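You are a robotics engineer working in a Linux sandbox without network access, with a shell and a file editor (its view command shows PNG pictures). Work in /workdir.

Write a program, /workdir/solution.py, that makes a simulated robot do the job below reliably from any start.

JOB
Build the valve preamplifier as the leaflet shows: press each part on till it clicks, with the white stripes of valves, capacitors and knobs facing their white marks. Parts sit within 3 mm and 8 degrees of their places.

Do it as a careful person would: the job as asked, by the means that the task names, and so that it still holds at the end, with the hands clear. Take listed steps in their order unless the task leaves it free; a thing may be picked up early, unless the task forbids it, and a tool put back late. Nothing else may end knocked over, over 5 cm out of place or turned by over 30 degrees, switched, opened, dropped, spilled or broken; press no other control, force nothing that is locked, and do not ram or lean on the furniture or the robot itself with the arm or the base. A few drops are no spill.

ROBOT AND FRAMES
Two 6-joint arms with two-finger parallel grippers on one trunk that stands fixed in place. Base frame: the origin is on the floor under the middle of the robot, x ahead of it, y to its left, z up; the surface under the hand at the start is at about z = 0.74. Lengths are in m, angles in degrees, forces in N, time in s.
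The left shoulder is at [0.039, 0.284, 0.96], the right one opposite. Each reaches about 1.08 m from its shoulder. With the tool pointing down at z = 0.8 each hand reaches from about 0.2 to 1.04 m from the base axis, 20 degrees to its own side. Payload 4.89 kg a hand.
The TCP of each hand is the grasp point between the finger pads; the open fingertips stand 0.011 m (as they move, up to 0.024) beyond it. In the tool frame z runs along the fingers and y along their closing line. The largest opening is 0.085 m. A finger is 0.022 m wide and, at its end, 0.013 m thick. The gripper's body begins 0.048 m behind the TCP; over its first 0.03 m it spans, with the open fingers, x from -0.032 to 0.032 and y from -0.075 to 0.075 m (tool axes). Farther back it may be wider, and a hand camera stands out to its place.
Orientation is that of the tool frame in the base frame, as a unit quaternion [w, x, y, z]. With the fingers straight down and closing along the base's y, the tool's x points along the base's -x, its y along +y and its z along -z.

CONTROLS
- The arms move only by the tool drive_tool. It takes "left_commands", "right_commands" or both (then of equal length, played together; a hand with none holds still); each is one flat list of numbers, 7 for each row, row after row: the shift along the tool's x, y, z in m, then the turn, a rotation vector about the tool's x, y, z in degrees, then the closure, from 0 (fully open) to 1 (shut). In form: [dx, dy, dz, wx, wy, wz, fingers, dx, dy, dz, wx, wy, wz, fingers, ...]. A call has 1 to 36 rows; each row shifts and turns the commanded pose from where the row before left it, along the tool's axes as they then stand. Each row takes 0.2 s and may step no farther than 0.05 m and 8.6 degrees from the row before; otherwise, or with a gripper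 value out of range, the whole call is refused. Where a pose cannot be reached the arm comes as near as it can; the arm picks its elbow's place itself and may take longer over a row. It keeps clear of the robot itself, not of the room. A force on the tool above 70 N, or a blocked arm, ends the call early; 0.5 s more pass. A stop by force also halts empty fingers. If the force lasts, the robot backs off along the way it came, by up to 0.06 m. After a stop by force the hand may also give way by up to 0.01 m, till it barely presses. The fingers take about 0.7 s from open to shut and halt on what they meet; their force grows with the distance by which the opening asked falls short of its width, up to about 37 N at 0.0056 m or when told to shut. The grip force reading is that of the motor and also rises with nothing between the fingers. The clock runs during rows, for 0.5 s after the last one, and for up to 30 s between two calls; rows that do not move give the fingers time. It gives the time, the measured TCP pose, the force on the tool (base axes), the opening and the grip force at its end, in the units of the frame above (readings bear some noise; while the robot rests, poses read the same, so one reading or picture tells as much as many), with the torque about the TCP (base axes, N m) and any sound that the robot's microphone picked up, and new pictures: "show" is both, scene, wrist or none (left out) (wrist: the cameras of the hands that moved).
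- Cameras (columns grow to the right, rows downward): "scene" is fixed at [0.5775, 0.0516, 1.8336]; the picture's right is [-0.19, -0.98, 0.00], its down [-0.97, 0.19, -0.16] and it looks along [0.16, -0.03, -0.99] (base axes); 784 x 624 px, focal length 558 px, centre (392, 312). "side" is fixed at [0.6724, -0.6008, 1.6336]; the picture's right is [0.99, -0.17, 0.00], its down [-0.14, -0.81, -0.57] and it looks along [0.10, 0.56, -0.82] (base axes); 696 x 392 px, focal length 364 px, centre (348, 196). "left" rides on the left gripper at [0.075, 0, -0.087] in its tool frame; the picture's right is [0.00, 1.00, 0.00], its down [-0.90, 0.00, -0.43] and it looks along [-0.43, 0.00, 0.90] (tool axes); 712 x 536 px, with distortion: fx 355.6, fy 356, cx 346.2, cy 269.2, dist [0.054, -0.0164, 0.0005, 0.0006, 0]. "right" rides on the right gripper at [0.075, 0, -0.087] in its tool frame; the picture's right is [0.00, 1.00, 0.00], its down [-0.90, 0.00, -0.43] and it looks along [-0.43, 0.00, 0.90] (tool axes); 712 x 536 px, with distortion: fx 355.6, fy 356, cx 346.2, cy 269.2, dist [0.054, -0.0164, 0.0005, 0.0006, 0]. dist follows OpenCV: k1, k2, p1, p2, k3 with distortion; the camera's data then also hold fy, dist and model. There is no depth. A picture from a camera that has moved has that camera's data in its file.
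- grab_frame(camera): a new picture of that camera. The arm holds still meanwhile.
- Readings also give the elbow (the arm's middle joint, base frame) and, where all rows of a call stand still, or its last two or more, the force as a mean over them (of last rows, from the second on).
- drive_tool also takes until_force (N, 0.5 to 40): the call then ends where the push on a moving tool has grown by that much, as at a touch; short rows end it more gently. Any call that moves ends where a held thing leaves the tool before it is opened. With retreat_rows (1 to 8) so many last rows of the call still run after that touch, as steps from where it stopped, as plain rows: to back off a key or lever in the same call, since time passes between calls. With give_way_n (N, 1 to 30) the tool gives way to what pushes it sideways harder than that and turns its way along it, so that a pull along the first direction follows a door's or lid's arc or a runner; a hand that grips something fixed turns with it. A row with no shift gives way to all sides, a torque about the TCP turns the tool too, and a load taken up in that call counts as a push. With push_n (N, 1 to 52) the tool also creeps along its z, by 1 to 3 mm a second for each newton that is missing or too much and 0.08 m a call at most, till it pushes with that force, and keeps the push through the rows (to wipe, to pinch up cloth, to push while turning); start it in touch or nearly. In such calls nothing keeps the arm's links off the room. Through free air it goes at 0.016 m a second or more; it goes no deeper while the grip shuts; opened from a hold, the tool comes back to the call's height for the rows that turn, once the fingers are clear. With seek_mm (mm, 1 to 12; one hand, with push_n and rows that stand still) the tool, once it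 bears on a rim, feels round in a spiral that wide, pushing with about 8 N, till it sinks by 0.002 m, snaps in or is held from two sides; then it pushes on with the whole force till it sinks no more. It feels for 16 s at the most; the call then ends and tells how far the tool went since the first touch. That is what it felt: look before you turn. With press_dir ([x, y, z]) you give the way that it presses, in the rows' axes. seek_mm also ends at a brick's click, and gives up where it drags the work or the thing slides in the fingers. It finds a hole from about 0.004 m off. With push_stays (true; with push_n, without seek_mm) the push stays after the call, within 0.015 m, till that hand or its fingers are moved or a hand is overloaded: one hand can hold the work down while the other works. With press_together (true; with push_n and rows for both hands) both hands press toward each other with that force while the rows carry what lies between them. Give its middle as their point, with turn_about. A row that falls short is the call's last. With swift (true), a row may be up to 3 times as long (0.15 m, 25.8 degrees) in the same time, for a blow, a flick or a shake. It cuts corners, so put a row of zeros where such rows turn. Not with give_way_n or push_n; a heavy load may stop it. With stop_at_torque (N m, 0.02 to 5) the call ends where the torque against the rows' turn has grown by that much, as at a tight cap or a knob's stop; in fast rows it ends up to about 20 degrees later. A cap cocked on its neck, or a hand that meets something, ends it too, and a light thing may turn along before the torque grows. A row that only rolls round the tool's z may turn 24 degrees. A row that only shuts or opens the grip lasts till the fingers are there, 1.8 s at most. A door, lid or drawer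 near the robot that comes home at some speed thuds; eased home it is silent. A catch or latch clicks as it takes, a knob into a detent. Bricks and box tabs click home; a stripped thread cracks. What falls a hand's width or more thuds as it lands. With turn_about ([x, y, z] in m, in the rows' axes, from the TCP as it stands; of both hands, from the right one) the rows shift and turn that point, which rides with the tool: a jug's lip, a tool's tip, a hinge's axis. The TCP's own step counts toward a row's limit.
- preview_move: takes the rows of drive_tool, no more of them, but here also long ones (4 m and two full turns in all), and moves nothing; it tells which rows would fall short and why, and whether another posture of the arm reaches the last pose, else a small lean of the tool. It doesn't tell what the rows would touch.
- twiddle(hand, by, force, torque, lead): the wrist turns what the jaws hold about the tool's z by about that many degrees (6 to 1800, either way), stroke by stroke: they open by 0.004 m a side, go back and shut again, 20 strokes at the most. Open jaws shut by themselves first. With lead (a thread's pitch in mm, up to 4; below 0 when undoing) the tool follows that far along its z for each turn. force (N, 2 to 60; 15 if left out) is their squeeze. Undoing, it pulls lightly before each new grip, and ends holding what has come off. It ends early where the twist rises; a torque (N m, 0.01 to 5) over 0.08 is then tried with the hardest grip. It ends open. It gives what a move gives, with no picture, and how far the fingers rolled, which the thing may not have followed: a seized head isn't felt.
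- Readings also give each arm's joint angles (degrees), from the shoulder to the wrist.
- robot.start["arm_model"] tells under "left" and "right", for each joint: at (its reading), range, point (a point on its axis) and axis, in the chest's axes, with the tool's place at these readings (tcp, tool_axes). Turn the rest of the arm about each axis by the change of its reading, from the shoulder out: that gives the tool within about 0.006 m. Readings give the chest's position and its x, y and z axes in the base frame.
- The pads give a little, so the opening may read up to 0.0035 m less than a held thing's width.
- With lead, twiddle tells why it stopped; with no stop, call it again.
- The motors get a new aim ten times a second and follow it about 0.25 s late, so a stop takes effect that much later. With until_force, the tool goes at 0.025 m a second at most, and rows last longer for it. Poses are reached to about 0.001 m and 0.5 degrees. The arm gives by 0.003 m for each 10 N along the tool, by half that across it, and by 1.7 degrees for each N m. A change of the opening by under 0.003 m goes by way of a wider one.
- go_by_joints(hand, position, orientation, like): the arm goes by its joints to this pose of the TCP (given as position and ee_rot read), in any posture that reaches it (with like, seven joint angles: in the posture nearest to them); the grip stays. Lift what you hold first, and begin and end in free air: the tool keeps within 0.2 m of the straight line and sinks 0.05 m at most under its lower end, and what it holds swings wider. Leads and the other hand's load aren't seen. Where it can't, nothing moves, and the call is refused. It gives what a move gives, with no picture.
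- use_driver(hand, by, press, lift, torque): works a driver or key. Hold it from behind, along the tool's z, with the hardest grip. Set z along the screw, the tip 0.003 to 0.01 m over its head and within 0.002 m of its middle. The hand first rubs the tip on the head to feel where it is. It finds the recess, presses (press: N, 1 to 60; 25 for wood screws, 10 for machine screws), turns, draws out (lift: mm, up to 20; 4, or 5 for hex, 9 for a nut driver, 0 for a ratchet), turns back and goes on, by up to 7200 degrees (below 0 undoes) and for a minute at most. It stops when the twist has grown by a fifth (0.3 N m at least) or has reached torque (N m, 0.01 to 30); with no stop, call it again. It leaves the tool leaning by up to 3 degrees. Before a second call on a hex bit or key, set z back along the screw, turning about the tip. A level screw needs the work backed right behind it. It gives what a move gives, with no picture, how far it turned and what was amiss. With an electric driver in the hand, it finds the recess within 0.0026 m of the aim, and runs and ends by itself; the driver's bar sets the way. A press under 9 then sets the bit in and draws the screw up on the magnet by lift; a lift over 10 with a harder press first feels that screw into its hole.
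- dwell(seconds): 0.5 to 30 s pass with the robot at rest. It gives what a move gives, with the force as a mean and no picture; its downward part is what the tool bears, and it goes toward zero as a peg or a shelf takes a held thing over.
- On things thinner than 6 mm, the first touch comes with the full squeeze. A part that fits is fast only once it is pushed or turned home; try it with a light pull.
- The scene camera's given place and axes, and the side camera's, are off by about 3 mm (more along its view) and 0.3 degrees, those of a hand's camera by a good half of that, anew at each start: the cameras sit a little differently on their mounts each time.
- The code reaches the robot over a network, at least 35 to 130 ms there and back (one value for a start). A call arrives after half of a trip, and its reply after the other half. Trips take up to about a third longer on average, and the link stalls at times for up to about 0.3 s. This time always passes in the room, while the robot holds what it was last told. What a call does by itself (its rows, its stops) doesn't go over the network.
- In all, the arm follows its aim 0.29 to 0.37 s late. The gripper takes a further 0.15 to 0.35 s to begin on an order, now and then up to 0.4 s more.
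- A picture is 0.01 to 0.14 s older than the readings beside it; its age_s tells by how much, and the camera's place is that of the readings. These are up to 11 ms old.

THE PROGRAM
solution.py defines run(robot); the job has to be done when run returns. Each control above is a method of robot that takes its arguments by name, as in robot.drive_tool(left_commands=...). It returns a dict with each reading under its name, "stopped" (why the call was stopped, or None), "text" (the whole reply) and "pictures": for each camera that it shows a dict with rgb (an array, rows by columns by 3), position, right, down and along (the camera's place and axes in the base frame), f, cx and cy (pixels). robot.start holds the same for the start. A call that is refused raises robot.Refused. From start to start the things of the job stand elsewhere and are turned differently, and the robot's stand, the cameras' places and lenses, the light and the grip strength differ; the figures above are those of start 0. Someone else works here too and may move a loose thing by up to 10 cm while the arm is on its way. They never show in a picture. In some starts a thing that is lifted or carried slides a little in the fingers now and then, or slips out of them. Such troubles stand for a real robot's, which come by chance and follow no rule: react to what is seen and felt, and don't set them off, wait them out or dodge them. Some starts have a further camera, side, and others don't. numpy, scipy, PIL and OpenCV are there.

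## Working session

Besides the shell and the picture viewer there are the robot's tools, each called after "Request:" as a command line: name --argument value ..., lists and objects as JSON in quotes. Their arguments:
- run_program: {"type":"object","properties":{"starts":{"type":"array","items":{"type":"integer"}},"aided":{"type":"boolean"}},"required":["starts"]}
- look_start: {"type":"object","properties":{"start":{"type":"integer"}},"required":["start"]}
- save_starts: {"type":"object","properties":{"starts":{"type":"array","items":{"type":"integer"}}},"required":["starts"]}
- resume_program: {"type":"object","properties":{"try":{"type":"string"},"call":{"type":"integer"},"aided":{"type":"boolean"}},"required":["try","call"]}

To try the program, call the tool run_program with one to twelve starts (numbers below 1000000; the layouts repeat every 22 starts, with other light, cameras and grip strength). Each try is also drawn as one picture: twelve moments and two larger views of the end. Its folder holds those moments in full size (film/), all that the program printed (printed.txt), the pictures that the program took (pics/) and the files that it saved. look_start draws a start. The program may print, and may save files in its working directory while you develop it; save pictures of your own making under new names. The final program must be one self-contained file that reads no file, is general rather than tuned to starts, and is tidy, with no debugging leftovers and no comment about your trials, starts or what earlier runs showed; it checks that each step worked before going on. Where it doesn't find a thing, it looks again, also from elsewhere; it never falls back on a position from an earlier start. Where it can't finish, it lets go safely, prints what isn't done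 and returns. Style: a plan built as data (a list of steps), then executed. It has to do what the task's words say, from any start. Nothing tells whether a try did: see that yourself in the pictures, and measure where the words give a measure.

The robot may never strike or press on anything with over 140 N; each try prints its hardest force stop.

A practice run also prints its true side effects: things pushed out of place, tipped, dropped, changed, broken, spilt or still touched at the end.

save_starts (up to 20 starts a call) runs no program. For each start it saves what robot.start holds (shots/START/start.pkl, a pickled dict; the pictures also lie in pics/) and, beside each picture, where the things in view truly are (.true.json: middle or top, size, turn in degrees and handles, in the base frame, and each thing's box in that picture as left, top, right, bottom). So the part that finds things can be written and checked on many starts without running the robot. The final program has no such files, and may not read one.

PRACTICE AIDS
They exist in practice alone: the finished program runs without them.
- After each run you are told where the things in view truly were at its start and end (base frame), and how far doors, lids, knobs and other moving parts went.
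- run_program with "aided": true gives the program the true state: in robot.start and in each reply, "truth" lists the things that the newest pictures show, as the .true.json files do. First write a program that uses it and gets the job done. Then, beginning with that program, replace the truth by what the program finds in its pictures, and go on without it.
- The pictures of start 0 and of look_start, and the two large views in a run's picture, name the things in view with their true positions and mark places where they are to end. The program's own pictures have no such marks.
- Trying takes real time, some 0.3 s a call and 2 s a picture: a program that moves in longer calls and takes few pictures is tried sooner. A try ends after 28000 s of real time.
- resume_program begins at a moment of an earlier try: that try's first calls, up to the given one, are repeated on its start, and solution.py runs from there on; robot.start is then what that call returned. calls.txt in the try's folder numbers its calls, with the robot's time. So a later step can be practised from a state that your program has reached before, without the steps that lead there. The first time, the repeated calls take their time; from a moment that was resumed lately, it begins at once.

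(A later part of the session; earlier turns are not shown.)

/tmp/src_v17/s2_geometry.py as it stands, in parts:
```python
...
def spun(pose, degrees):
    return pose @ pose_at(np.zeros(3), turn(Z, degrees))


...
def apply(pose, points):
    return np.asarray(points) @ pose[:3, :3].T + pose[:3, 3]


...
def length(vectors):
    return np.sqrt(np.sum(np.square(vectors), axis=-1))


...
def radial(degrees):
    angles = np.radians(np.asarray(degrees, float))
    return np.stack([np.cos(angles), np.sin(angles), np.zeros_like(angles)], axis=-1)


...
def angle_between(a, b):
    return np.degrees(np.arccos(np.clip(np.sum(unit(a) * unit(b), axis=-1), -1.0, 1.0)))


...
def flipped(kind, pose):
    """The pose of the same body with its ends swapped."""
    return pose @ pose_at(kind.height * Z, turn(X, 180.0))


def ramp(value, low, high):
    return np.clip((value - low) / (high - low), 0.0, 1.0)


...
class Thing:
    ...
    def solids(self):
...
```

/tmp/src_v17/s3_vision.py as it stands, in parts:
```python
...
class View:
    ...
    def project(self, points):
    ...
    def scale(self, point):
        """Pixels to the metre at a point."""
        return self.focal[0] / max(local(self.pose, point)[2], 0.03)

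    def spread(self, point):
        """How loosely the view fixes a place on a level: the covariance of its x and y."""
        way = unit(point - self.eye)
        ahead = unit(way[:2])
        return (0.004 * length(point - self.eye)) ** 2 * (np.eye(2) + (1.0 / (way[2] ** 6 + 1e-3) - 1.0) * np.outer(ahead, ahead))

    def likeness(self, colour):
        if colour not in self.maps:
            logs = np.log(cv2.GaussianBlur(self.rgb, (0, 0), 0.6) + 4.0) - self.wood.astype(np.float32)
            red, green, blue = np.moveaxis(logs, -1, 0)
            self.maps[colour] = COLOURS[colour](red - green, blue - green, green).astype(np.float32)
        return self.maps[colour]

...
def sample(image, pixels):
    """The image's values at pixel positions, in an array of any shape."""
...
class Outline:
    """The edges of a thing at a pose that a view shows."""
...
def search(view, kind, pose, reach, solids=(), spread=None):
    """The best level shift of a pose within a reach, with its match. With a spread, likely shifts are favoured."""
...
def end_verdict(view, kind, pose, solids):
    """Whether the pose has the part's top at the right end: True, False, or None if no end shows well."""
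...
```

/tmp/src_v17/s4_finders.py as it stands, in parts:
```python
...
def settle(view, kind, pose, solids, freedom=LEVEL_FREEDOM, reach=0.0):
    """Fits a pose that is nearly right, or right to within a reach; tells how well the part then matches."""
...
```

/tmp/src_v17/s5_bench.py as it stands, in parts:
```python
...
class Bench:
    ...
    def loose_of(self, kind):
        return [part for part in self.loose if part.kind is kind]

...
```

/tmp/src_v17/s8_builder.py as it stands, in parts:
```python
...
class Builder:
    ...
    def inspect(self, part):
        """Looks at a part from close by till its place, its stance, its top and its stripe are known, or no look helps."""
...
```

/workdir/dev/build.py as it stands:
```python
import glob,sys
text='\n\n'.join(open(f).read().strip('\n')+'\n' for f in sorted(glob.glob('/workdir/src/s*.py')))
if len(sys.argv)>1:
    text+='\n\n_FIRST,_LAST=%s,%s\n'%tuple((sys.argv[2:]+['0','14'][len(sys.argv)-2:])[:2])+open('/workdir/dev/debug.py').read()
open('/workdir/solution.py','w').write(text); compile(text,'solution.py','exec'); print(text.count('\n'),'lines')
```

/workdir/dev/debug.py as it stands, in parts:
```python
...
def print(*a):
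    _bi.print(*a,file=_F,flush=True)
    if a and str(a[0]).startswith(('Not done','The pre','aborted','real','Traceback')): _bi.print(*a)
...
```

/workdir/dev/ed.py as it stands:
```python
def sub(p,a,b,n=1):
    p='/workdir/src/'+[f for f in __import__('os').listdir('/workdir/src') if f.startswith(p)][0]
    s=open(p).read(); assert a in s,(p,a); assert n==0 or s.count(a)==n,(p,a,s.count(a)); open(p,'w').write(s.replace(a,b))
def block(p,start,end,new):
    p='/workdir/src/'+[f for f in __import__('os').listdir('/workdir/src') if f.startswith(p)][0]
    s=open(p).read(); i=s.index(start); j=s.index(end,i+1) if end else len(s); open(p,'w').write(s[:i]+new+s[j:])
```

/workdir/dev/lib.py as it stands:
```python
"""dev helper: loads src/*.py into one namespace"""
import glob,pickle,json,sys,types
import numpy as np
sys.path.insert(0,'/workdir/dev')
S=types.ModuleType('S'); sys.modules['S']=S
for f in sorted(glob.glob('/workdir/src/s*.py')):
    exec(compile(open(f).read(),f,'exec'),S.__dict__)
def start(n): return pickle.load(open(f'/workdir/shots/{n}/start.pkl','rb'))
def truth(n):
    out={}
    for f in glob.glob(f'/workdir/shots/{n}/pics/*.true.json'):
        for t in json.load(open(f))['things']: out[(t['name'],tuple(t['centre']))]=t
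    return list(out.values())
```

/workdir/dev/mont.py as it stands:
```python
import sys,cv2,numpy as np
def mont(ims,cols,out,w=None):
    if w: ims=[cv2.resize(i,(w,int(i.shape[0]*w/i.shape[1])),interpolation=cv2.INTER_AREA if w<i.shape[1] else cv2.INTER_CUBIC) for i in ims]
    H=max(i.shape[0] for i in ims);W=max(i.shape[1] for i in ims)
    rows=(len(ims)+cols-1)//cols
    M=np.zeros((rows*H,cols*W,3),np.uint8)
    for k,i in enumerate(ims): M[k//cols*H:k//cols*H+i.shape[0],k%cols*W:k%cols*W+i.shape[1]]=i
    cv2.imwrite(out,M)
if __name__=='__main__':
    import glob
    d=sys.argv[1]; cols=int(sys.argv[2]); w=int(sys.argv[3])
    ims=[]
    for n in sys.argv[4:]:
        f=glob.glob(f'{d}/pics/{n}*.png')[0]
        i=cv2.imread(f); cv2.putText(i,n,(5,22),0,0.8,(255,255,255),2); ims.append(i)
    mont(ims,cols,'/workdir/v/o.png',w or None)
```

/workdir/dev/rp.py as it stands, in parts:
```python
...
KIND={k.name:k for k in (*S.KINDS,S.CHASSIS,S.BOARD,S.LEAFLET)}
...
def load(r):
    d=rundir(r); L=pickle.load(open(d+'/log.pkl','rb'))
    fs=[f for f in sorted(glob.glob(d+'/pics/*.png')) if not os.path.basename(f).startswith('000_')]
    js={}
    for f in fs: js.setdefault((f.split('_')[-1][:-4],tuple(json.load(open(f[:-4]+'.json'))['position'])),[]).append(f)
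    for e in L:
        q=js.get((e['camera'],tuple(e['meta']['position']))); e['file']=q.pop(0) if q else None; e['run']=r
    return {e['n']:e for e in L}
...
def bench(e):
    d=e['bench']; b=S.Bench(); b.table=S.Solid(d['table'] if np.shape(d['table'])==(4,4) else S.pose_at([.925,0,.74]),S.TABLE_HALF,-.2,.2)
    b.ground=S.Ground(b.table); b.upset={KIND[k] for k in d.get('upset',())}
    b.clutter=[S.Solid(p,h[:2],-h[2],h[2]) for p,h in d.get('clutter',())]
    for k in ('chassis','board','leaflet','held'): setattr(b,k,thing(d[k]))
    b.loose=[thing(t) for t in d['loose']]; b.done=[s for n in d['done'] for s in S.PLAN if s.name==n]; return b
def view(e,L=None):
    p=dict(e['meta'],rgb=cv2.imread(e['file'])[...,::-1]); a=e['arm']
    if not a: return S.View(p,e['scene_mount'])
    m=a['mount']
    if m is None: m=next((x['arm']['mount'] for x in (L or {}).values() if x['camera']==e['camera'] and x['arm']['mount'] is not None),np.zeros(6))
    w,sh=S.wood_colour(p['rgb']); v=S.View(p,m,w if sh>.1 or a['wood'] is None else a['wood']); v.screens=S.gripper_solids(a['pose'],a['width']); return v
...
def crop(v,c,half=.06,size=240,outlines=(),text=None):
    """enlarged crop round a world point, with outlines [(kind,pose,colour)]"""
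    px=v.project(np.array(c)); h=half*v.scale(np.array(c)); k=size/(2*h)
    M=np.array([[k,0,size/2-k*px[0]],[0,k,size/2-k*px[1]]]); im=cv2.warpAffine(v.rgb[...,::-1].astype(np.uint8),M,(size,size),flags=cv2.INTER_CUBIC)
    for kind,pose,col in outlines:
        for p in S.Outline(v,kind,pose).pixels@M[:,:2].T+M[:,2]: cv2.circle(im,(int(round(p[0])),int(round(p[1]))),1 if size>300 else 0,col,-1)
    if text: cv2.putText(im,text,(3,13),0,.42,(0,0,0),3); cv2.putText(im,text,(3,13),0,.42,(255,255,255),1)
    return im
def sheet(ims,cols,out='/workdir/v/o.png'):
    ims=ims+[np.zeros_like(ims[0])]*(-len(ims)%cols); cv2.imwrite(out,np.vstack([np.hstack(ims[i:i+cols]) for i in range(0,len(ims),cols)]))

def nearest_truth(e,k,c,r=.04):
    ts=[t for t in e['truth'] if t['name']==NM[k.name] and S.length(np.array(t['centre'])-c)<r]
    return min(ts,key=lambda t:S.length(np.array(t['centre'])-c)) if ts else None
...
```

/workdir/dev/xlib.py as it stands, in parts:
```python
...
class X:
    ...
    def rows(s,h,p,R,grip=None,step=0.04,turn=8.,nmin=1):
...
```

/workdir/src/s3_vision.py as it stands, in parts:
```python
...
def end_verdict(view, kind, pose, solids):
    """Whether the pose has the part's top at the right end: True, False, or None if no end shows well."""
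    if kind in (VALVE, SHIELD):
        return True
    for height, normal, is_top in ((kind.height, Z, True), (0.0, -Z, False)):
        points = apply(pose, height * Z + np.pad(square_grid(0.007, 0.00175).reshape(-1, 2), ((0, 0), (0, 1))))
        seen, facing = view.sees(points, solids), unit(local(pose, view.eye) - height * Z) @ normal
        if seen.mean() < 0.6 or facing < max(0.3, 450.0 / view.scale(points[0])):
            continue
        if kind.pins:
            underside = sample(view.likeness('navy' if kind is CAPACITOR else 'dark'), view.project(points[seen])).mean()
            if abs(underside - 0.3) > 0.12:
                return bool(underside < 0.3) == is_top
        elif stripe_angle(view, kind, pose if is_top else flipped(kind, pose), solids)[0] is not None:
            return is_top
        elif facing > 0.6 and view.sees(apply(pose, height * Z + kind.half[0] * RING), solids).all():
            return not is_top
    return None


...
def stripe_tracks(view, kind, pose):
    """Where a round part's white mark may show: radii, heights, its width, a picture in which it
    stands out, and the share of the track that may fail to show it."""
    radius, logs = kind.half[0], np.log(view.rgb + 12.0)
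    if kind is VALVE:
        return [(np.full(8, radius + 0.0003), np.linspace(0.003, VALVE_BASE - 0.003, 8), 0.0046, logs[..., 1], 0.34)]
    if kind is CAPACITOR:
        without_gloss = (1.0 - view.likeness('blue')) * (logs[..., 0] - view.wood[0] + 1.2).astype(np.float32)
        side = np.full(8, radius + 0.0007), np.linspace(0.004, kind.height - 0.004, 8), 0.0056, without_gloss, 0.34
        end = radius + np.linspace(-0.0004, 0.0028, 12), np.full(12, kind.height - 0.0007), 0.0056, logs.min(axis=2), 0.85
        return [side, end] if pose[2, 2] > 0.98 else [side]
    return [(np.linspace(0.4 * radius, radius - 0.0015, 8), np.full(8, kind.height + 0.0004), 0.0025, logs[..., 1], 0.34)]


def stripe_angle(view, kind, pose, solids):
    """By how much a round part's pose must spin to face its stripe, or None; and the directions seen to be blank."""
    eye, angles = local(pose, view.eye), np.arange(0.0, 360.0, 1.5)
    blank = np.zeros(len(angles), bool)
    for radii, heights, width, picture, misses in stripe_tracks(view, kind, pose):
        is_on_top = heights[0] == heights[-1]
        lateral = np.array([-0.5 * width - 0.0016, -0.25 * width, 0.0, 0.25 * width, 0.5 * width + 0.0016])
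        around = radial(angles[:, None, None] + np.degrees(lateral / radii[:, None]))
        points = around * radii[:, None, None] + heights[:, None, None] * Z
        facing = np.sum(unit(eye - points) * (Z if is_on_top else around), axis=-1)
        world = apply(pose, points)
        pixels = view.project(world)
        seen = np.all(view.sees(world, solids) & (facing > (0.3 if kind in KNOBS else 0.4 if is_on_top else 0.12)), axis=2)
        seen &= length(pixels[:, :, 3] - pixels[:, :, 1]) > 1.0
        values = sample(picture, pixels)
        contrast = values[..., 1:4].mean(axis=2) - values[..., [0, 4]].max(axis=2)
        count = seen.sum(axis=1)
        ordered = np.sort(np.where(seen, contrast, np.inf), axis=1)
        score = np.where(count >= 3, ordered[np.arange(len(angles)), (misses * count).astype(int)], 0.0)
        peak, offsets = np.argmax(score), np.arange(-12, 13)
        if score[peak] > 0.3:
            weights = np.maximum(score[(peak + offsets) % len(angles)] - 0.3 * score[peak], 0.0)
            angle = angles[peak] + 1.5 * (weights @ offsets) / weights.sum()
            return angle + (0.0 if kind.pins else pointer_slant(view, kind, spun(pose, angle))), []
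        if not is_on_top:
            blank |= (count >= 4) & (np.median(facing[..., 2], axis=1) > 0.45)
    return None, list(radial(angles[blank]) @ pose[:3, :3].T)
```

View /workdir/v/o.png

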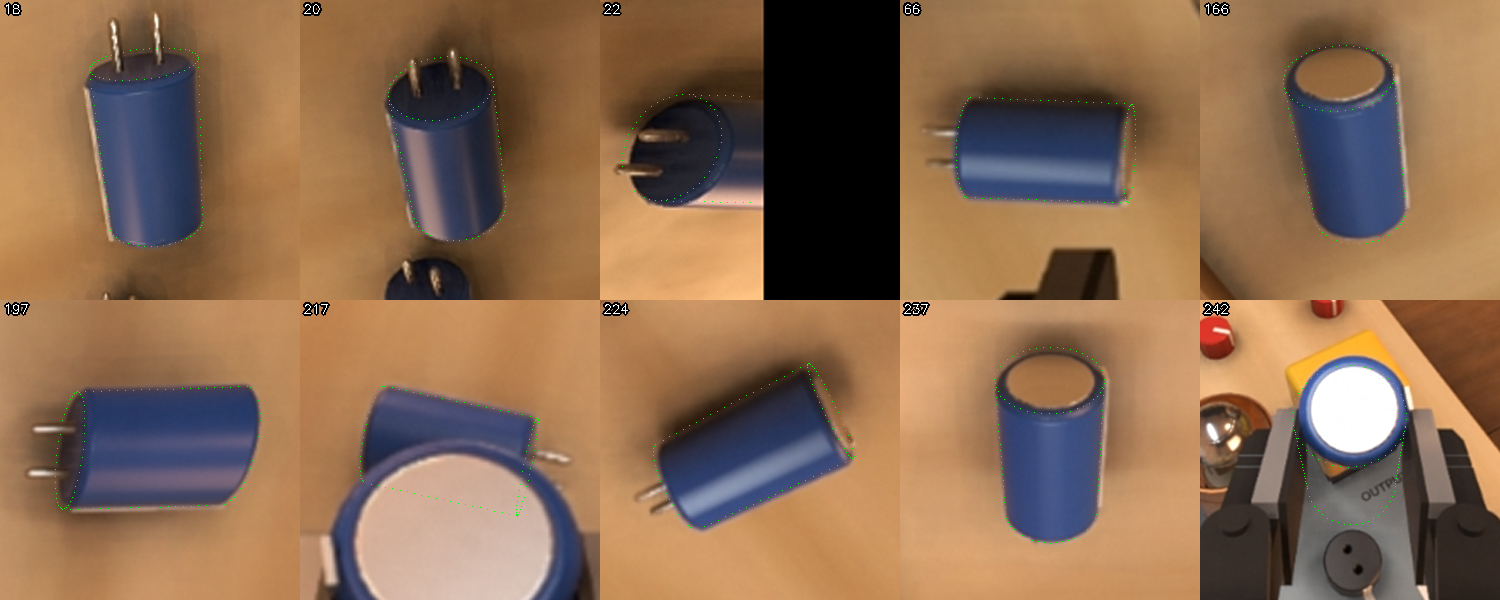

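```bash
cd /workdir; sed -n 1,122p src/s3_vision.py; cat > dev/t_stripe.py <<'E'
"""all close looks at loose capacitors and valves: fitted pose and what is needed to read the stripe again"""
from rp import *
import pickle,sys
out=[]
dirs=[os.path.dirname(d) for d in sorted(glob.glob('/workdir/runs/0*/pics'))]
dirs=[d for d in dirs if os.path.exists(d+'/log.pkl') and int(os.path.basename(d)[:3])>=18]
for d in dirs[int(sys.argv[1])::2]:
    r=(int(os.path.basename(d)[:3]),int(d.split('start')[1])); L=load(r)
    for n,e in L.items():
        if not e['arm'] or not e['file'] or e['arm']['mount'] is None or 'line_up' in e['by']: continue
        b=bench(e); v=None
        for p in b.loose:
            if p.kind not in (S.CAPACITOR,S.VALVE) or S.length(p.centre-e['meta']['position'])>S.CLOSE: continue
            if v is None:
                v=view(e,L)
                if b.held and e['arm']['load'] is not None: v.screens+=S.Thing(b.held.kind,e['arm']['pose']@e['arm']['load']).solids()
            sol=b.solids(p,b.board); share=S.Outline(v,p.kind,p.pose,sol).share
            t=nearest_truth(e,p.kind,p.centre,.015)
            if share<.55 or not t or (t['tilt']>45)!=p.is_lying: continue
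            sc,pose=S.settle(v,p.kind,S.search(v,p.kind,p.pose,.012,sol,p.spread+v.spread(p.centre)+1e-6*np.eye(2))[1],sol)
            if sc<S.FOUND: continue
            if S.end_verdict(v,p.kind,pose,sol) is False: pose=S.flipped(p.kind,pose)
            out.append(dict(r=r,n=n,e=e,kind=p.kind.name,pose=pose,share=share,score=sc,t=t,centre=p.centre,belief=p.pose,knows=p.knows_face))
pickle.dump(out,open('/tmp/stripe%s.pkl'%sys.argv[1],'wb')); print(len(out))
E
python3 dev/build.py; (dev/dv t_stripe.py 0 & dev/dv t_stripe.py 1; wait)
```

```text
# ------------------------------------------------------------------ pictures

def is_neutral_dark(red, blue, light):
    return (ramp(-light, 0.28, 0.55) * ramp(-red, -0.30, -0.15) * ramp(blue, -0.45, -0.25)
            * ramp(-blue, -0.55, -0.42) * ramp(red + 0.9 * blue, -0.35, -0.2))


# How like a colour a pixel is, from its log ratios red/green and blue/green and its log
# brightness, each taken against the table's wood.
COLOURS = {
    'blue': lambda red, blue, light: ramp(blue, 0.40, 0.54),
    'navy': lambda red, blue, light: np.maximum(ramp(blue, 0.40, 0.54), ramp(-light - red, 0.85, 1.15)),
    'green': lambda red, blue, light: ramp(-red - 0.9 * blue, 0.12, 0.26) * ramp(-red, 0.15, 0.3),
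    'red': lambda red, blue, light: ramp(red + blue, 0.22, 0.4) * ramp(red, 0.1, 0.25),
    'yellow': lambda red, blue, light: (ramp(-blue - 1.5 * red, 0.1, 0.28) * ramp(-blue, 0.1, 0.25)
                                        * ramp(red, -0.2, -0.1) * ramp(light, -1.5, -1.1)),
    'copper': lambda red, blue, light: ramp(red + 0.12 * blue, 0.17, 0.27) * ramp(-red - blue, -0.25, -0.1),
    'dark': is_neutral_dark,
    'shade': lambda red, blue, light: ramp(-light, 0.35, 0.6),
    'grey': lambda red, blue, light: ramp(blue, 0.15, 0.28) * ramp(-blue, -0.60, -0.48),
    'steel': lambda red, blue, light: ramp(blue, 0.22, 0.29) * ramp(-blue, -0.55, -0.45) * ramp(light, -0.7, -0.45),
    'paper': lambda red, blue, light: ramp(blue, 0.09, 0.14) * ramp(-blue, -0.30, -0.26) * ramp(light, 0.0, 0.1),
    'teak': lambda red, blue, light: ramp(red + 0.6 * blue, 0.035, 0.075) * ramp(-red, -0.35, -0.25),
    'foreign': lambda red, blue, light: ramp(np.hypot(red, blue), 0.2, 0.3),
    'wood': lambda red, blue, light: ramp(-np.hypot(red, blue), -0.22, -0.12) * ramp(light, -0.65, -0.45),
}


def wood_colour(rgb):
    """The table's colour in a picture (logs of r, g, b) and the share of the picture that shows it."""
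    logs = np.log(rgb[::3, ::3].reshape(-1, 3) + 4.0)
    red, blue = logs[:, 0] - logs[:, 1], logs[:, 2] - logs[:, 1]
    wood = (red > 0.12) & (red < 0.42) & (blue > -0.62) & (blue < -0.26) & (logs[:, 1] > np.log(90.0))
    return (np.median(logs[wood], axis=0) if wood.any() else np.log([190.0, 142.0, 96.0])), wood.mean()


class View:
    """One picture and its camera. 'mount' corrects the camera's given pose, in its own axes."""

    def __init__(self, picture, mount=np.zeros(6), wood=None):
        self.rgb = np.asarray(picture['rgb'], np.float32)
        self.size = np.array(self.rgb.shape[1::-1])
        axes = np.stack([picture['right'], picture['down'], picture['along']], axis=1)
        self.given_pose = pose_at(picture['position'], axes)
        self.focal = np.array([picture['f'], picture.get('fy', picture['f'])])
        self.middle = np.array([picture['cx'], picture['cy']]) - 0.5
        self.distortion = np.array(picture.get('dist', np.zeros(5)), float)
        self.wood = wood_colour(self.rgb)[0] if wood is None else wood
        self.screens = []                                   # solids of the robot that block the sight
        self.usable = np.ones(self.rgb.shape[:2], np.float32)
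        self.maps = {}
        self.remount(mount)

    def remount(self, mount):
        self.pose = self.given_pose @ pose_at(mount[:3], Rotation.from_rotvec(mount[3:]).as_matrix())
        self.eye = self.pose[:3, 3]

    def project(self, points):
        inner = local(self.pose, points)
        depth = np.maximum(inner[..., 2], 1e-3)
        x, y = np.clip(inner[..., 0] / depth, -1.6, 1.6), np.clip(inner[..., 1] / depth, -1.6, 1.6)
        k1, k2, p1, p2, k3 = self.distortion
        square = x * x + y * y
        gain = 1 + square * (k1 + square * (k2 + square * k3))
        return self.middle + self.focal * np.stack([x * gain + 2 * p1 * x * y + p2 * (square + 2 * x * x),
                                                    y * gain + 2 * p2 * x * y + p1 * (square + 2 * y * y)], axis=-1)

    def on_level(self, pixels, height):
        """Where the rays through these pixels meet a level plane."""
        flat = (np.reshape(pixels, (-1, 1, 2)) - self.middle) / self.focal
        flat = cv2.undistortPoints(flat, np.eye(3), self.distortion).reshape(-1, 2)
        rays = np.c_[flat, np.ones(len(flat))] @ self.pose[:3, :3].T
        points = self.eye + rays * ((height - self.eye[2]) / np.minimum(rays[:, 2], -1e-3))[:, None]
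        return points.reshape(np.shape(pixels)[:-1] + (3,))

    def scale(self, point):
        """Pixels to the metre at a point."""
        return self.focal[0] / max(local(self.pose, point)[2], 0.03)

    def spread(self, point):
        """How loosely the view fixes a place on a level: the covariance of its x and y."""
        way = unit(point - self.eye)
        ahead = unit(way[:2])
        return (0.004 * length(point - self.eye)) ** 2 * (np.eye(2) + (1.0 / (way[2] ** 6 + 1e-3) - 1.0) * np.outer(ahead, ahead))

    def likeness(self, colour):
        if colour not in self.maps:
            logs = np.log(cv2.GaussianBlur(self.rgb, (0, 0), 0.6) + 4.0) - self.wood.astype(np.float32)
            red, green, blue = np.moveaxis(logs, -1, 0)
            self.maps[colour] = COLOURS[colour](red - green, blue - green, green).astype(np.float32)
        return self.maps[colour]

    def slopes(self):
        """The picture's gradients along columns and rows, as shares of its local brightness."""
        if 'slopes' not in self.maps:
            smooth = cv2.GaussianBlur(self.rgb, (0, 0), 0.8)
            level = 8.0 * (cv2.GaussianBlur(self.rgb.mean(axis=2), (0, 0), 2.0)[..., None] + 30.0)
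            self.maps['slopes'] = [cv2.Sobel(smooth, cv2.CV_32F, *order) / level for order in ((1, 0), (0, 1))]
        return self.maps['slopes']

    def edge_strength(self, pixels, normals):
        along_x, along_y = (sample(slope, pixels) for slope in self.slopes())
        return length(along_x * normals[..., :1] + along_y * normals[..., 1:])

    def sees(self, points, solids=()):
        pixels = self.project(points)
        seen = np.all((pixels > 3) & (pixels < self.size - 4), axis=-1) & (sample(self.usable, pixels) > 0.5)
        middle = points.reshape(-1, 3).mean(axis=0)
        spread, way = length(points - middle).max(), unit(middle - self.eye)
        for solid in (*self.screens, *solids):
            if length(cross(solid.centre - self.eye, way)) < spread + length(solid.half):
                seen &= ~solid.hides(self.eye, points)
        return seen

    def blot(self, mask, solids, margin=0.002):
        """Clears the mask where these solids show, and gives it back."""
        for solid in solids:
            hull = cv2.convexHull(self.project(solid.skin(0.02)).round().astype(np.int32))
            cv2.fillConvexPoly(mask, hull, 0)
            cv2.polylines(mask, [hull], True, 0, 2 * int(np.ceil(margin * self.scale(solid.centre))))
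        return mask

2404 lines
660
730
```

```bash
cd /workdir; cat > dev/t_stripe2.py <<'E'
from rp import *
import pickle,inspect,collections
C=[c for i in '01' for c in pickle.load(open('/tmp/stripe%s.pkl'%i,'rb'))]
src=inspect.getsource(S.stripe_angle).replace("        if score[peak] > 0.3:","        LOG.append((score,np.median(facing[...,2],axis=1),count,values))\n        if score[peak] > 0.3:")
LOG=[]; ns=dict(vars(S),LOG=LOG); exec(src,ns); f=ns['stripe_angle']
last=None
for c in sorted(C,key=lambda c:(c['r'],c['n'])):
    e=c['e']
    if last!=(c['r'],c['n']):
        b=bench(e); v=view(e); last=(c['r'],c['n'])
        if b.held and e['arm']['load'] is not None: v.screens+=S.Thing(b.held.kind,e['arm']['pose']@e['arm']['load']).solids()
    k=KIND[c['kind']]; p=min(b.loose_of(k),key=lambda p:S.length(p.centre-c['centre'])); sol=b.solids(p,b.board)
    del LOG[:]; a,blank=f(v,k,c['pose'],sol)
    sc,fac,cnt,val=LOG[-1]; pk=sc.argmax()
    c.update(a=a,dir=None if a is None else S.spun(c['pose'],a)[:3,0],peak=sc[pk],facing=fac[pk],count=cnt[pk],track=len(LOG),blank=blank,dist=S.length(v.eye-c['centre']),val=np.median(val[pk],axis=0))
    c['crop']=crop(v,c['centre'],.035,160)
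    if a is not None:
        q=S.spun(c['pose'],a); px=v.project(S.apply(q,[[k.half[0],0,.002],[k.half[0],0,.02 if k is S.VALVE else .04]])); h=.035*v.scale(c['centre'])
        for x in (px-v.project(c['centre']))*80/h+80: cv2.circle(c['crop'],tuple(int(i) for i in x),2,(0,255,0),-1)
G=collections.defaultdict(list)
for c in C: G[c['r'],c['kind'],tuple(c['t']['centre']),c['t']['yaw']].append(c)
for key,g in G.items():
    t=g[0]['t']; rd=[c for c in g if c['a'] is not None]
    if t['tilt']<20: ref=S.radial(t['yaw']-90)
    elif rd: ref=max(rd,key=lambda c:sum(o['peak']**2 for o in rd if o['dir']@c['dir']>.96))['dir']
    else: ref=None
    for c in g:
        c['ref']=ref; c['err']=None if c['a'] is None else S.angle_between(c['dir'],ref); c['nread']=len(rd)
pickle.dump(C,open('/tmp/stripes.pkl','wb'))
for kn in ('valve','capacitor'):
  for lying in (0,1):
    A=[c for c in C if c['kind']==kn and (c['t']['tilt']>20)==lying and c['a'] is not None]
    if not A: continue
    good=[c for c in A if c['err']<12]
    print(kn,'lying' if lying else 'up',len(A),'good peak pct',np.percentile([c['peak'] for c in good],[0,2,10,50]).round(2),'err pct',np.percentile([c['err'] for c in good],[50,90,99]).round(1))
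    for c in A:
        if c['err']>=12 or (lying and c['peak']<.5): print('  ',c['r'],c['n'],'err %.0f peak %.2f facing %.2f count %d track %d dist %.2f share %.2f nread %d'%(c['err'],c['peak'],c['facing'],c['count'],c['track'],c['dist'],c['share'],c['nread']),c['val'].round(2))
E
dev/dv t_stripe2.py
```

```text
valve up 176 good peak pct [0.3  0.35 0.51 1.02] err pct [0.6 1.7 4. ]
capacitor up 130 good peak pct [0.32 0.43 0.52 0.82] err pct [0.5 2.2 7.3]
   (22, 176) 18 err 108 peak 0.32 facing 0.75 count 12 track 2 dist 0.22 share 0.84 nread 5 [4.23 4.46 4.4  4.45 4.41]
   (22, 176) 24 err 15 peak 0.35 facing 0.59 count 12 track 2 dist 0.18 share 1.00 nread 5 [4.85 4.86 4.84 4.78 4.53]
   (24, 198) 18 err 107 peak 0.36 facing 0.75 count 12 track 2 dist 0.22 share 0.81 nread 6 [4.29 4.43 4.47 4.53 4.51]
capacitor lying 101 good peak pct [0.31 0.33 0.37 0.63] err pct [0.  3.6 9.2]
   (18, 156) 34 err 3 peak 0.38 facing 0.35 count 8 track 1 dist 0.22 share 1.00 nread 3 [0.87 1.27 1.3  1.29 0.13]
   (18, 160) 28 err 0 peak 0.31 facing 0.38 count 8 track 1 dist 0.26 share 0.74 nread 4 [0.91 1.39 1.42 1.42 0.  ]
   (18, 160) 292 err 3 peak 0.38 facing 0.49 count 8 track 1 dist 0.23 share 1.00 nread 2 [0.94 1.27 1.37 1.38 0.63]
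   (18, 164) 24 err 19 peak 0.56 facing 0.61 count 8 track 1 dist 0.25 share 1.00 nread 2 [0.25 1.18 1.15 1.11 0.54]
   (18, 164) 32 err 0 peak 0.44 facing 0.46 count 8 track 1 dist 0.25 share 1.00 nread 1 [0.06 0.53 0.56 0.57 0.03]
   (19, 155) 24 err 0 peak 0.49 facing 0.54 count 8 track 1 dist 0.25 share 1.00 nread 1 [0.69 1.15 1.2  1.22 0.56]
   (19, 155) 289 err 0 peak 0.33 facing 0.49 count 8 track 1 dist 0.25 share 1.00 nread 1 [0.18 0.71 0.67 0.62 0.26]
   (19, 163) 270 err 0 peak 0.49 facing 0.61 count 8 track 1 dist 0.25 share 1.00 nread 1 [0.41 0.89 0.92 0.94 0.33]
   (22, 165) 190 err 10 peak 0.41 facing 0.43 count 8 track 1 dist 0.24 share 1.00 nread 2 [0.03 1.21 1.22 1.13 0.79]
   (22, 167) 76 err 9 peak 0.42 facing 0.59 count 8 track 1 dist 0.18 share 0.83 nread 2 [0.   0.54 0.82 0.57 0.  ]
   (22, 167) 172 err 1 peak 0.43 facing 0.47 count 8 track 1 dist 0.26 share 1.00 nread 3 [0.53 0.96 0.99 1.01 0.31]
   (22, 167) 197 err 5 peak 0.39 facing 0.58 count 3 track 1 dist 0.29 share 0.60 nread 3 [0.32 0.29 0.28 0.28 0.23]
   (22, 173) 45 err 0 peak 0.47 facing 0.49 count 8 track 1 dist 0.24 share 1.00 nread 1 [0.57 1.04 1.08 1.11 0.08]
   (22, 173) 169 err 0 peak 0.35 facing 0.59 count 8 track 1 dist 0.26 share 1.00 nread 1 [0.44 1.04 0.97 0.92 0.63]
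   (24, 182) 37 err 5 peak 0.39 facing 0.51 count 8 track 1 dist 0.24 share 0.88 nread 2 [0.61 0.97 1.02 1.03 0.42]
   (24, 191) 18 err 0 peak 0.34 facing 0.45 count 8 track 1 dist 0.21 share 1.00 nread 1 [0.01 1.29 1.28 1.18 0.9 ]
   (24, 195) 28 err 76 peak 0.36 facing 0.60 count 8 track 1 dist 0.25 share 0.93 nread 4 [0.   0.26 0.66 0.43 0.  ]
   (24, 195) 76 err 5 peak 0.48 facing 0.51 count 8 track 1 dist 0.30 share 1.00 nread 4 [0.34 1.11 1.08 1.06 0.56]
   (24, 195) 123 err 3 peak 0.35 facing 0.45 count 8 track 1 dist 0.29 share 1.00 nread 4 [0.26 1.1  1.07 0.99 0.65]
   (24, 195) 153 err 1 peak 0.37 facing 0.30 count 6 track 1 dist 0.26 share 1.00 nread 3 [0.78 1.11 1.13 1.13 0.09]
   (24, 197) 20 err 0 peak 0.46 facing 0.59 count 8 track 1 dist 0.21 share 1.00 nread 1 [0.   0.66 0.83 0.57 0.  ]
   (24, 199) 20 err 0 peak 0.38 facing 0.46 count 8 track 1 dist 0.21 share 1.00 nread 1 [0.68 1.1  1.16 1.17 0.17]
   (24, 199) 232 err 0 peak 0.34 facing 0.50 count 8 track 1 dist 0.25 share 1.00 nread 1 [0.14 0.82 0.8  0.76 0.45]
   (18, 155) 20 err 0 peak 0.34 facing 0.46 count 8 track 1 dist 0.21 share 1.00 nread 1 [0.76 1.16 1.22 1.24 0.34]
   (18, 155) 235 err 0 peak 0.34 facing 0.50 count 8 track 1 dist 0.25 share 1.00 nread 1 [0.24 0.85 0.82 0.77 0.47]
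   (18, 163) 30 err 0 peak 0.46 facing 0.49 count 8 track 1 dist 0.21 share 1.00 nread 1 [0.   1.19 1.2  1.18 0.52]
   (18, 175) 18 err 0 peak 0.47 facing 0.61 count 8 track 1 dist 0.21 share 1.00 nread 2 [0.   0.44 0.61 0.47 0.  ]
   (19, 175) 18 err 0 peak 0.38 facing 0.61 count 8 track 1 dist 0.21 share 1.00 nread 2 [0.   0.43 0.61 0.44 0.  ]
   (22, 170) 37 err 0 peak 0.32 facing 0.58 count 8 track 1 dist 0.20 share 1.00 nread 1 [-0.01  0.33  0.35  0.39  0.  ]
   (22, 170) 68 err 2 peak 0.41 facing 0.51 count 8 track 1 dist 0.25 share 1.00 nread 3 [0.61 1.02 1.06 1.07 0.26]
   (22, 170) 84 err 3 peak 0.38 facing 0.51 count 8 track 1 dist 0.29 share 1.00 nread 3 [0.58 1.   1.08 1.07 0.55]
   (22, 170) 113 err 6 peak 0.35 facing 0.75 count 8 track 1 dist 0.30 share 1.00 nread 3 [0.33 0.97 1.   1.06 0.  ]
   (24, 190) 38 err 0 peak 0.49 facing 0.64 count 8 track 1 dist 0.21 share 1.00 nread 1 [0.42 1.03 1.07 1.08 0.04]
   (24, 196) 311 err 0 peak 0.40 facing 0.48 count 8 track 1 dist 0.24 share 1.00 nread 1 [1.07 1.41 1.52 1.53 1.02]
   (24, 200) 107 err 0 peak 0.39 facing 0.54 count 8 track 1 dist 0.25 share 1.00 nread 1 [0.37 0.74 0.78 0.81 0.28]
```

```bash
cd /workdir; dev/dv <<'E'
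from rp import *
import pickle
C=pickle.load(open('/tmp/stripes.pkl','rb')); ims=[]; rows=[]
for c in C:
    if c['kind']!='capacitor' or c['a'] is None or c['track']!=1: continue
    v=view(c['e']); k=S.CAPACITOR; q=S.spun(c['pose'],c['a'])
    pts=S.apply(q,S.radial(np.array([-6,0,6.]))[:,None]*(k.half[0]+.0007)+np.linspace(.004,.038,8)[:,None]*S.Z)
    lg=np.log(S.sample(cv2.GaussianBlur(v.rgb,(0,0),.6),v.project(pts))+4)-v.wood; m=np.median(lg.reshape(-1,3),axis=0)
    c['col']=(m[0]-m[1],m[2]-m[1],m[1]); rows.append(c)
rows.sort(key=lambda c:-c['col'][1])
for c in rows[:32]:
    im=c['crop'].copy(); im=cv2.resize(im,(200,200),interpolation=cv2.INTER_CUBIC)
    for y,t in ((12,'%d %d #%d %s'%(*c['r'],c['n'],'L' if c['t']['tilt']>20 else 'U')),(194,'b%.2f r%.2f l%.2f p%.2f'%(c['col'][1],c['col'][0],c['col'][2],c['peak']))):
        cv2.putText(im,t,(3,y),0,.42,(0,0,0),3); cv2.putText(im,t,(3,y),0,.42,(255,255,255),1)
    ims.append(im)
sheet(ims,8); print(len(rows),np.percentile([c['col'][1] for c in rows],[0,10,50,75,85,90]).round(2))
E
```

```text
170 [-0.05  0.01  0.14  0.22  0.23  0.25]
```

View /workdir/v/o.png

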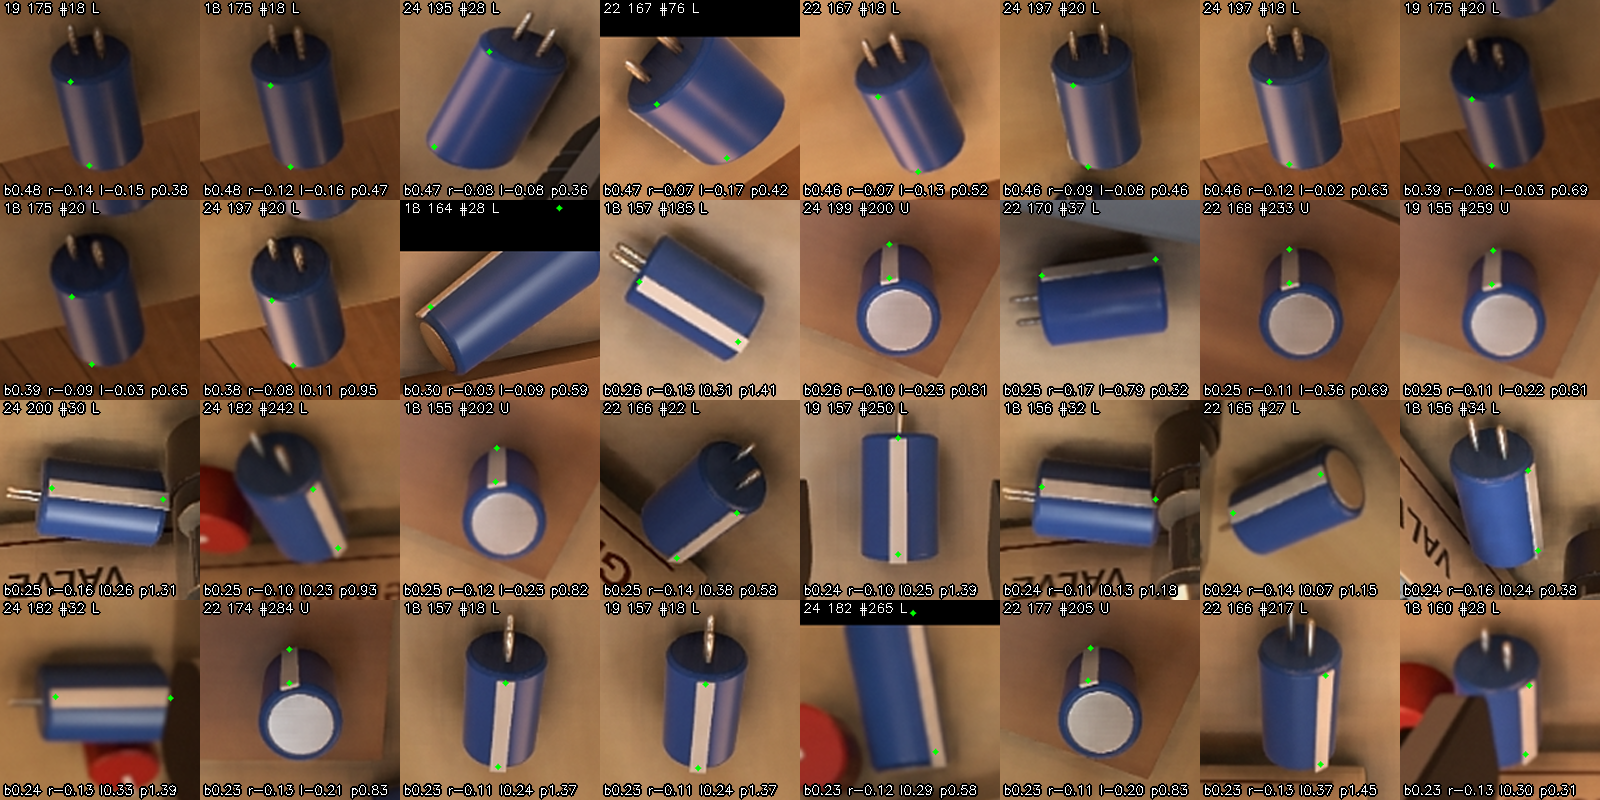

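```bash
cd /workdir; python3 - <<'E'
import sys; sys.path.insert(0,'/workdir/dev')
from ed import *
sub('s3',"""    'navy': lambda""","""    'bluish': lambda red, blue, light: ramp(blue, 0.30, 0.38),
    'navy': lambda""")
sub('s3',"(1.0 - view.likeness('blue')) * (logs","(1.0 - view.likeness('bluish')) * (logs")
sub('s3',"0.0056, logs.min(axis=2), 0.85","0.0056, 0.75 * logs.min(axis=2), 0.85")
E
python3 dev/build.py; cp /tmp/stripes.pkl /tmp/stripes_old.pkl; dev/dv t_stripe2.py | grep -v "err [0-9] peak"; dev/dv <<'E'
from rp import *
import pickle
C=pickle.load(open('/tmp/stripes.pkl','rb')); O=pickle.load(open('/tmp/stripes_old.pkl','rb'))
lost=[(c,o) for c,o in zip(C,O) if c['a'] is None and o['a'] is not None]
print('lost',[(c['r'],c['n'],round(float(o['facing']),2),round(float(o['peak']),2),round(float(c['peak']),2)) for c,o in lost])
print('gained',[(c['r'],c['n']) for c,o in zip(C,O) if c['a'] is not None and o['a'] is None])
ims=[]
for kn in ('valve','capacitor'):
    A=[c for c in C if c['kind']==kn and c['ref'] is not None]
    for m in (0,10,20):
        bad=[c for c in A if len(c['blank']) and all(np.max(np.array(c['blank'])@(S.Rotation.from_rotvec(np.radians(d)*c['pose'][:3,2]).apply(c['ref'])))>np.cos(np.radians(3)) for d in (-m,0,m))]
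        print(kn,len(A),'margin',m,'true side called blank',len(bad),[(c['r'],c['n'],round(float(c['dist']),2)) for c in bad][:10])
        if m==0: ims+=[c['crop'] for c in bad][:16]
ims+=[o['crop'] for c,o in lost]
sheet(ims,10)
E
```

```text
2405 lines
valve up 176 good peak pct [0.3  0.35 0.51 1.02] err pct [0.6 1.7 4. ]
capacitor up 125 good peak pct [0.32 0.34 0.43 0.76] err pct [0.5 2.4 7.4]
capacitor lying 95 good peak pct [0.3  0.33 0.35 0.67] err pct [0.  4.3 8.7]
   (18, 164) 28 err 20 peak 0.56 facing 0.42 count 4 track 1 dist 0.19 share 0.78 nread 2 [0.   0.36 1.23 1.17 0.5 ]
   (22, 165) 190 err 11 peak 0.41 facing 0.43 count 8 track 1 dist 0.24 share 1.00 nread 2 [0.   1.21 1.22 1.13 0.79]
lost [((22, 167), 18, 0.57, 0.52, 0.0), ((22, 167), 76, 0.59, 0.42, 0.0), ((22, 176), 18, 0.75, 0.32, 0.24), ((22, 176), 24, 0.59, 0.35, 0.27), ((24, 195), 28, 0.6, 0.36, 0.0), ((24, 197), 18, 0.6, 0.63, 0.0), ((24, 197), 20, 0.59, 0.46, 0.0), ((24, 197), 20, 0.43, 0.95, 0.06), ((24, 197), 326, 0.9, 0.39, 0.29), ((18, 175), 18, 0.61, 0.47, 0.0), ((18, 175), 20, 0.46, 0.65, 0.02), ((19, 175), 18, 0.61, 0.38, 0.0), ((19, 175), 20, 0.45, 0.69, 0.06), ((19, 175), 248, 0.9, 0.32, 0.24), ((24, 198), 18, 0.75, 0.36, 0.27)]
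gained [((18, 162), 29), ((24, 199), 40), ((22, 170), 140), ((22, 177), 38)]
valve 637 margin 0 true side called blank 22 [((18, 154), 33, 0.21), ((18, 156), 22, 0.21), ((18, 158), 28, 0.29), ((18, 158), 44, 0.25), ((18, 160), 20, 0.21), ((18, 162), 38, 0.25), ((19, 163), 40, 0.25), ((22, 169), 41, 0.21), ((22, 176), 39, 0.21), ((24, 182), 22, 0.21)]
valve 637 margin 10 true side called blank 19 [((18, 154), 33, 0.21), ((18, 156), 22, 0.21), ((18, 158), 28, 0.29), ((18, 158), 44, 0.25), ((18, 160), 20, 0.21), ((18, 162), 38, 0.25), ((19, 163), 40, 0.25), ((22, 176), 39, 0.21), ((24, 182), 22, 0.21), ((18, 159), 26, 0.25)]
valve 637 margin 20 true side called blank 16 [((18, 154), 33, 0.21), ((18, 156), 22, 0.21), ((18, 158), 28, 0.29), ((18, 158), 44, 0.25), ((18, 160), 20, 0.21), ((18, 162), 38, 0.25), ((19, 163), 40, 0.25), ((18, 159), 26, 0.25), ((18, 161), 30, 0.25), ((18, 161), 55, 0.27)]
capacitor 428 margin 0 true side called blank 1 [((24, 182), 293, 0.23)]
capacitor 428 margin 10 true side called blank 0 []
capacitor 428 margin 20 true side called blank 0 []
```

View /workdir/v/o.png

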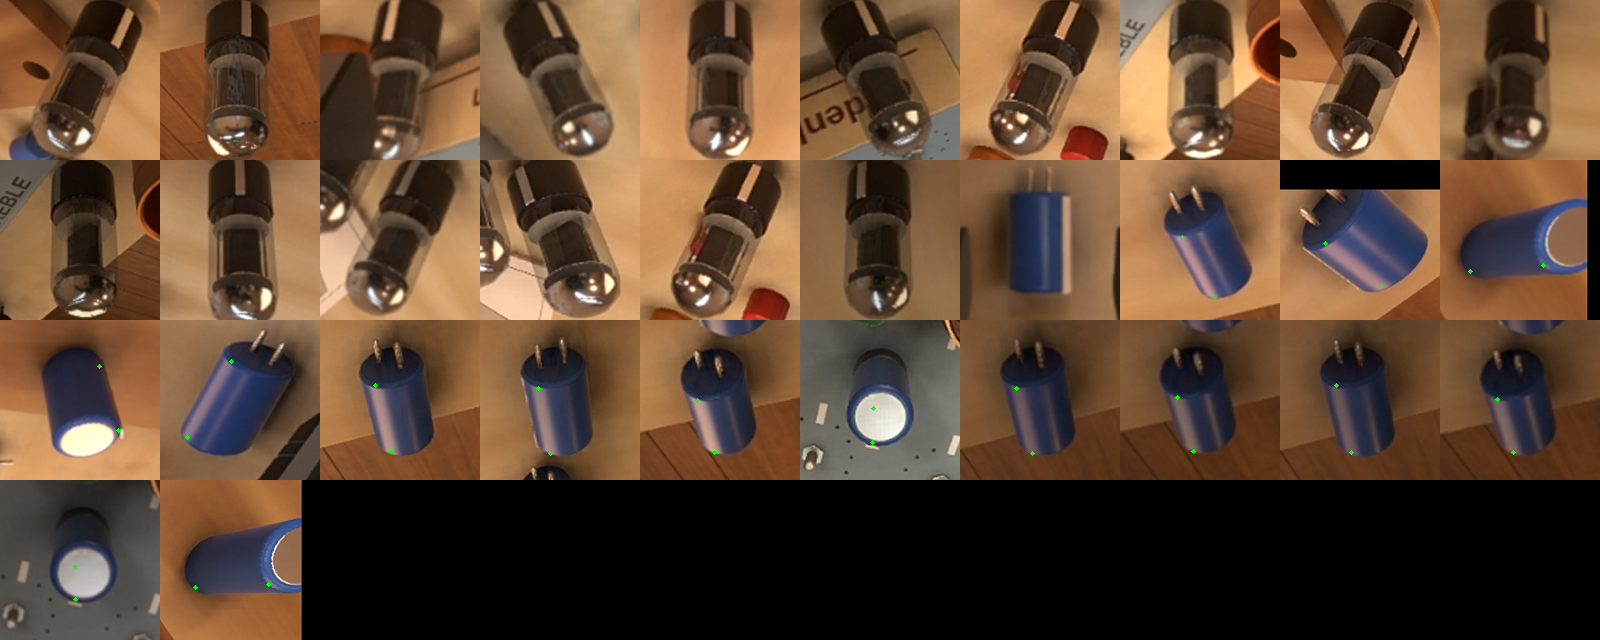

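```bash
cd /workdir; ls; ls src dev; wc -l src/* solution.py; ls runs 2>/dev/null | tail
```

```text
dev
pics
runs
shots
solution.py
src
start0
t2.py
tools_mont.py
v
dev:
ba0.py
build.py
cal0.pkl
cam.py
colstat.py
debug.py
dv
e1.py
ed.py
kin.py
lg.sh
lib.py
mont.py
rp.py
t_big.py
t_drop.py
t_edge.py
t_end.py
t_f.py
t_hand.py
t_held.py
t_knob.py
t_knob2.py
t_knob3.py
t_knob4.py
t_lean.py
t_lean2.py
t_loc.py
t_nudge.py
t_parts.py
t_plan.py
t_rev.py
t_seq.py
t_slip.py
t_stance.py
t_stripe.py
t_stripe2.py
t_w.py
top.py
x1.py
x2.py
x3.py
x4.py
xb.py
xch.py
xlib.py

src:
s1_head.py
s2_geometry.py
s3_vision.py
s4_finders.py
s5_bench.py
s6_planner.py
s7_arm.py
s8_builder.py
   109 src/s1_head.py
   340 src/s2_geometry.py
   376 src/s3_vision.py
   370 src/s4_finders.py
   205 src/s5_bench.py
   471 src/s6_planner.py
   143 src/s7_arm.py
   381 src/s8_builder.py
  2405 solution.py
  4800 total
024_start191
024_start192
024_start193
024_start194
024_start195
024_start196
024_start197
024_start198
024_start199
024_start200
```

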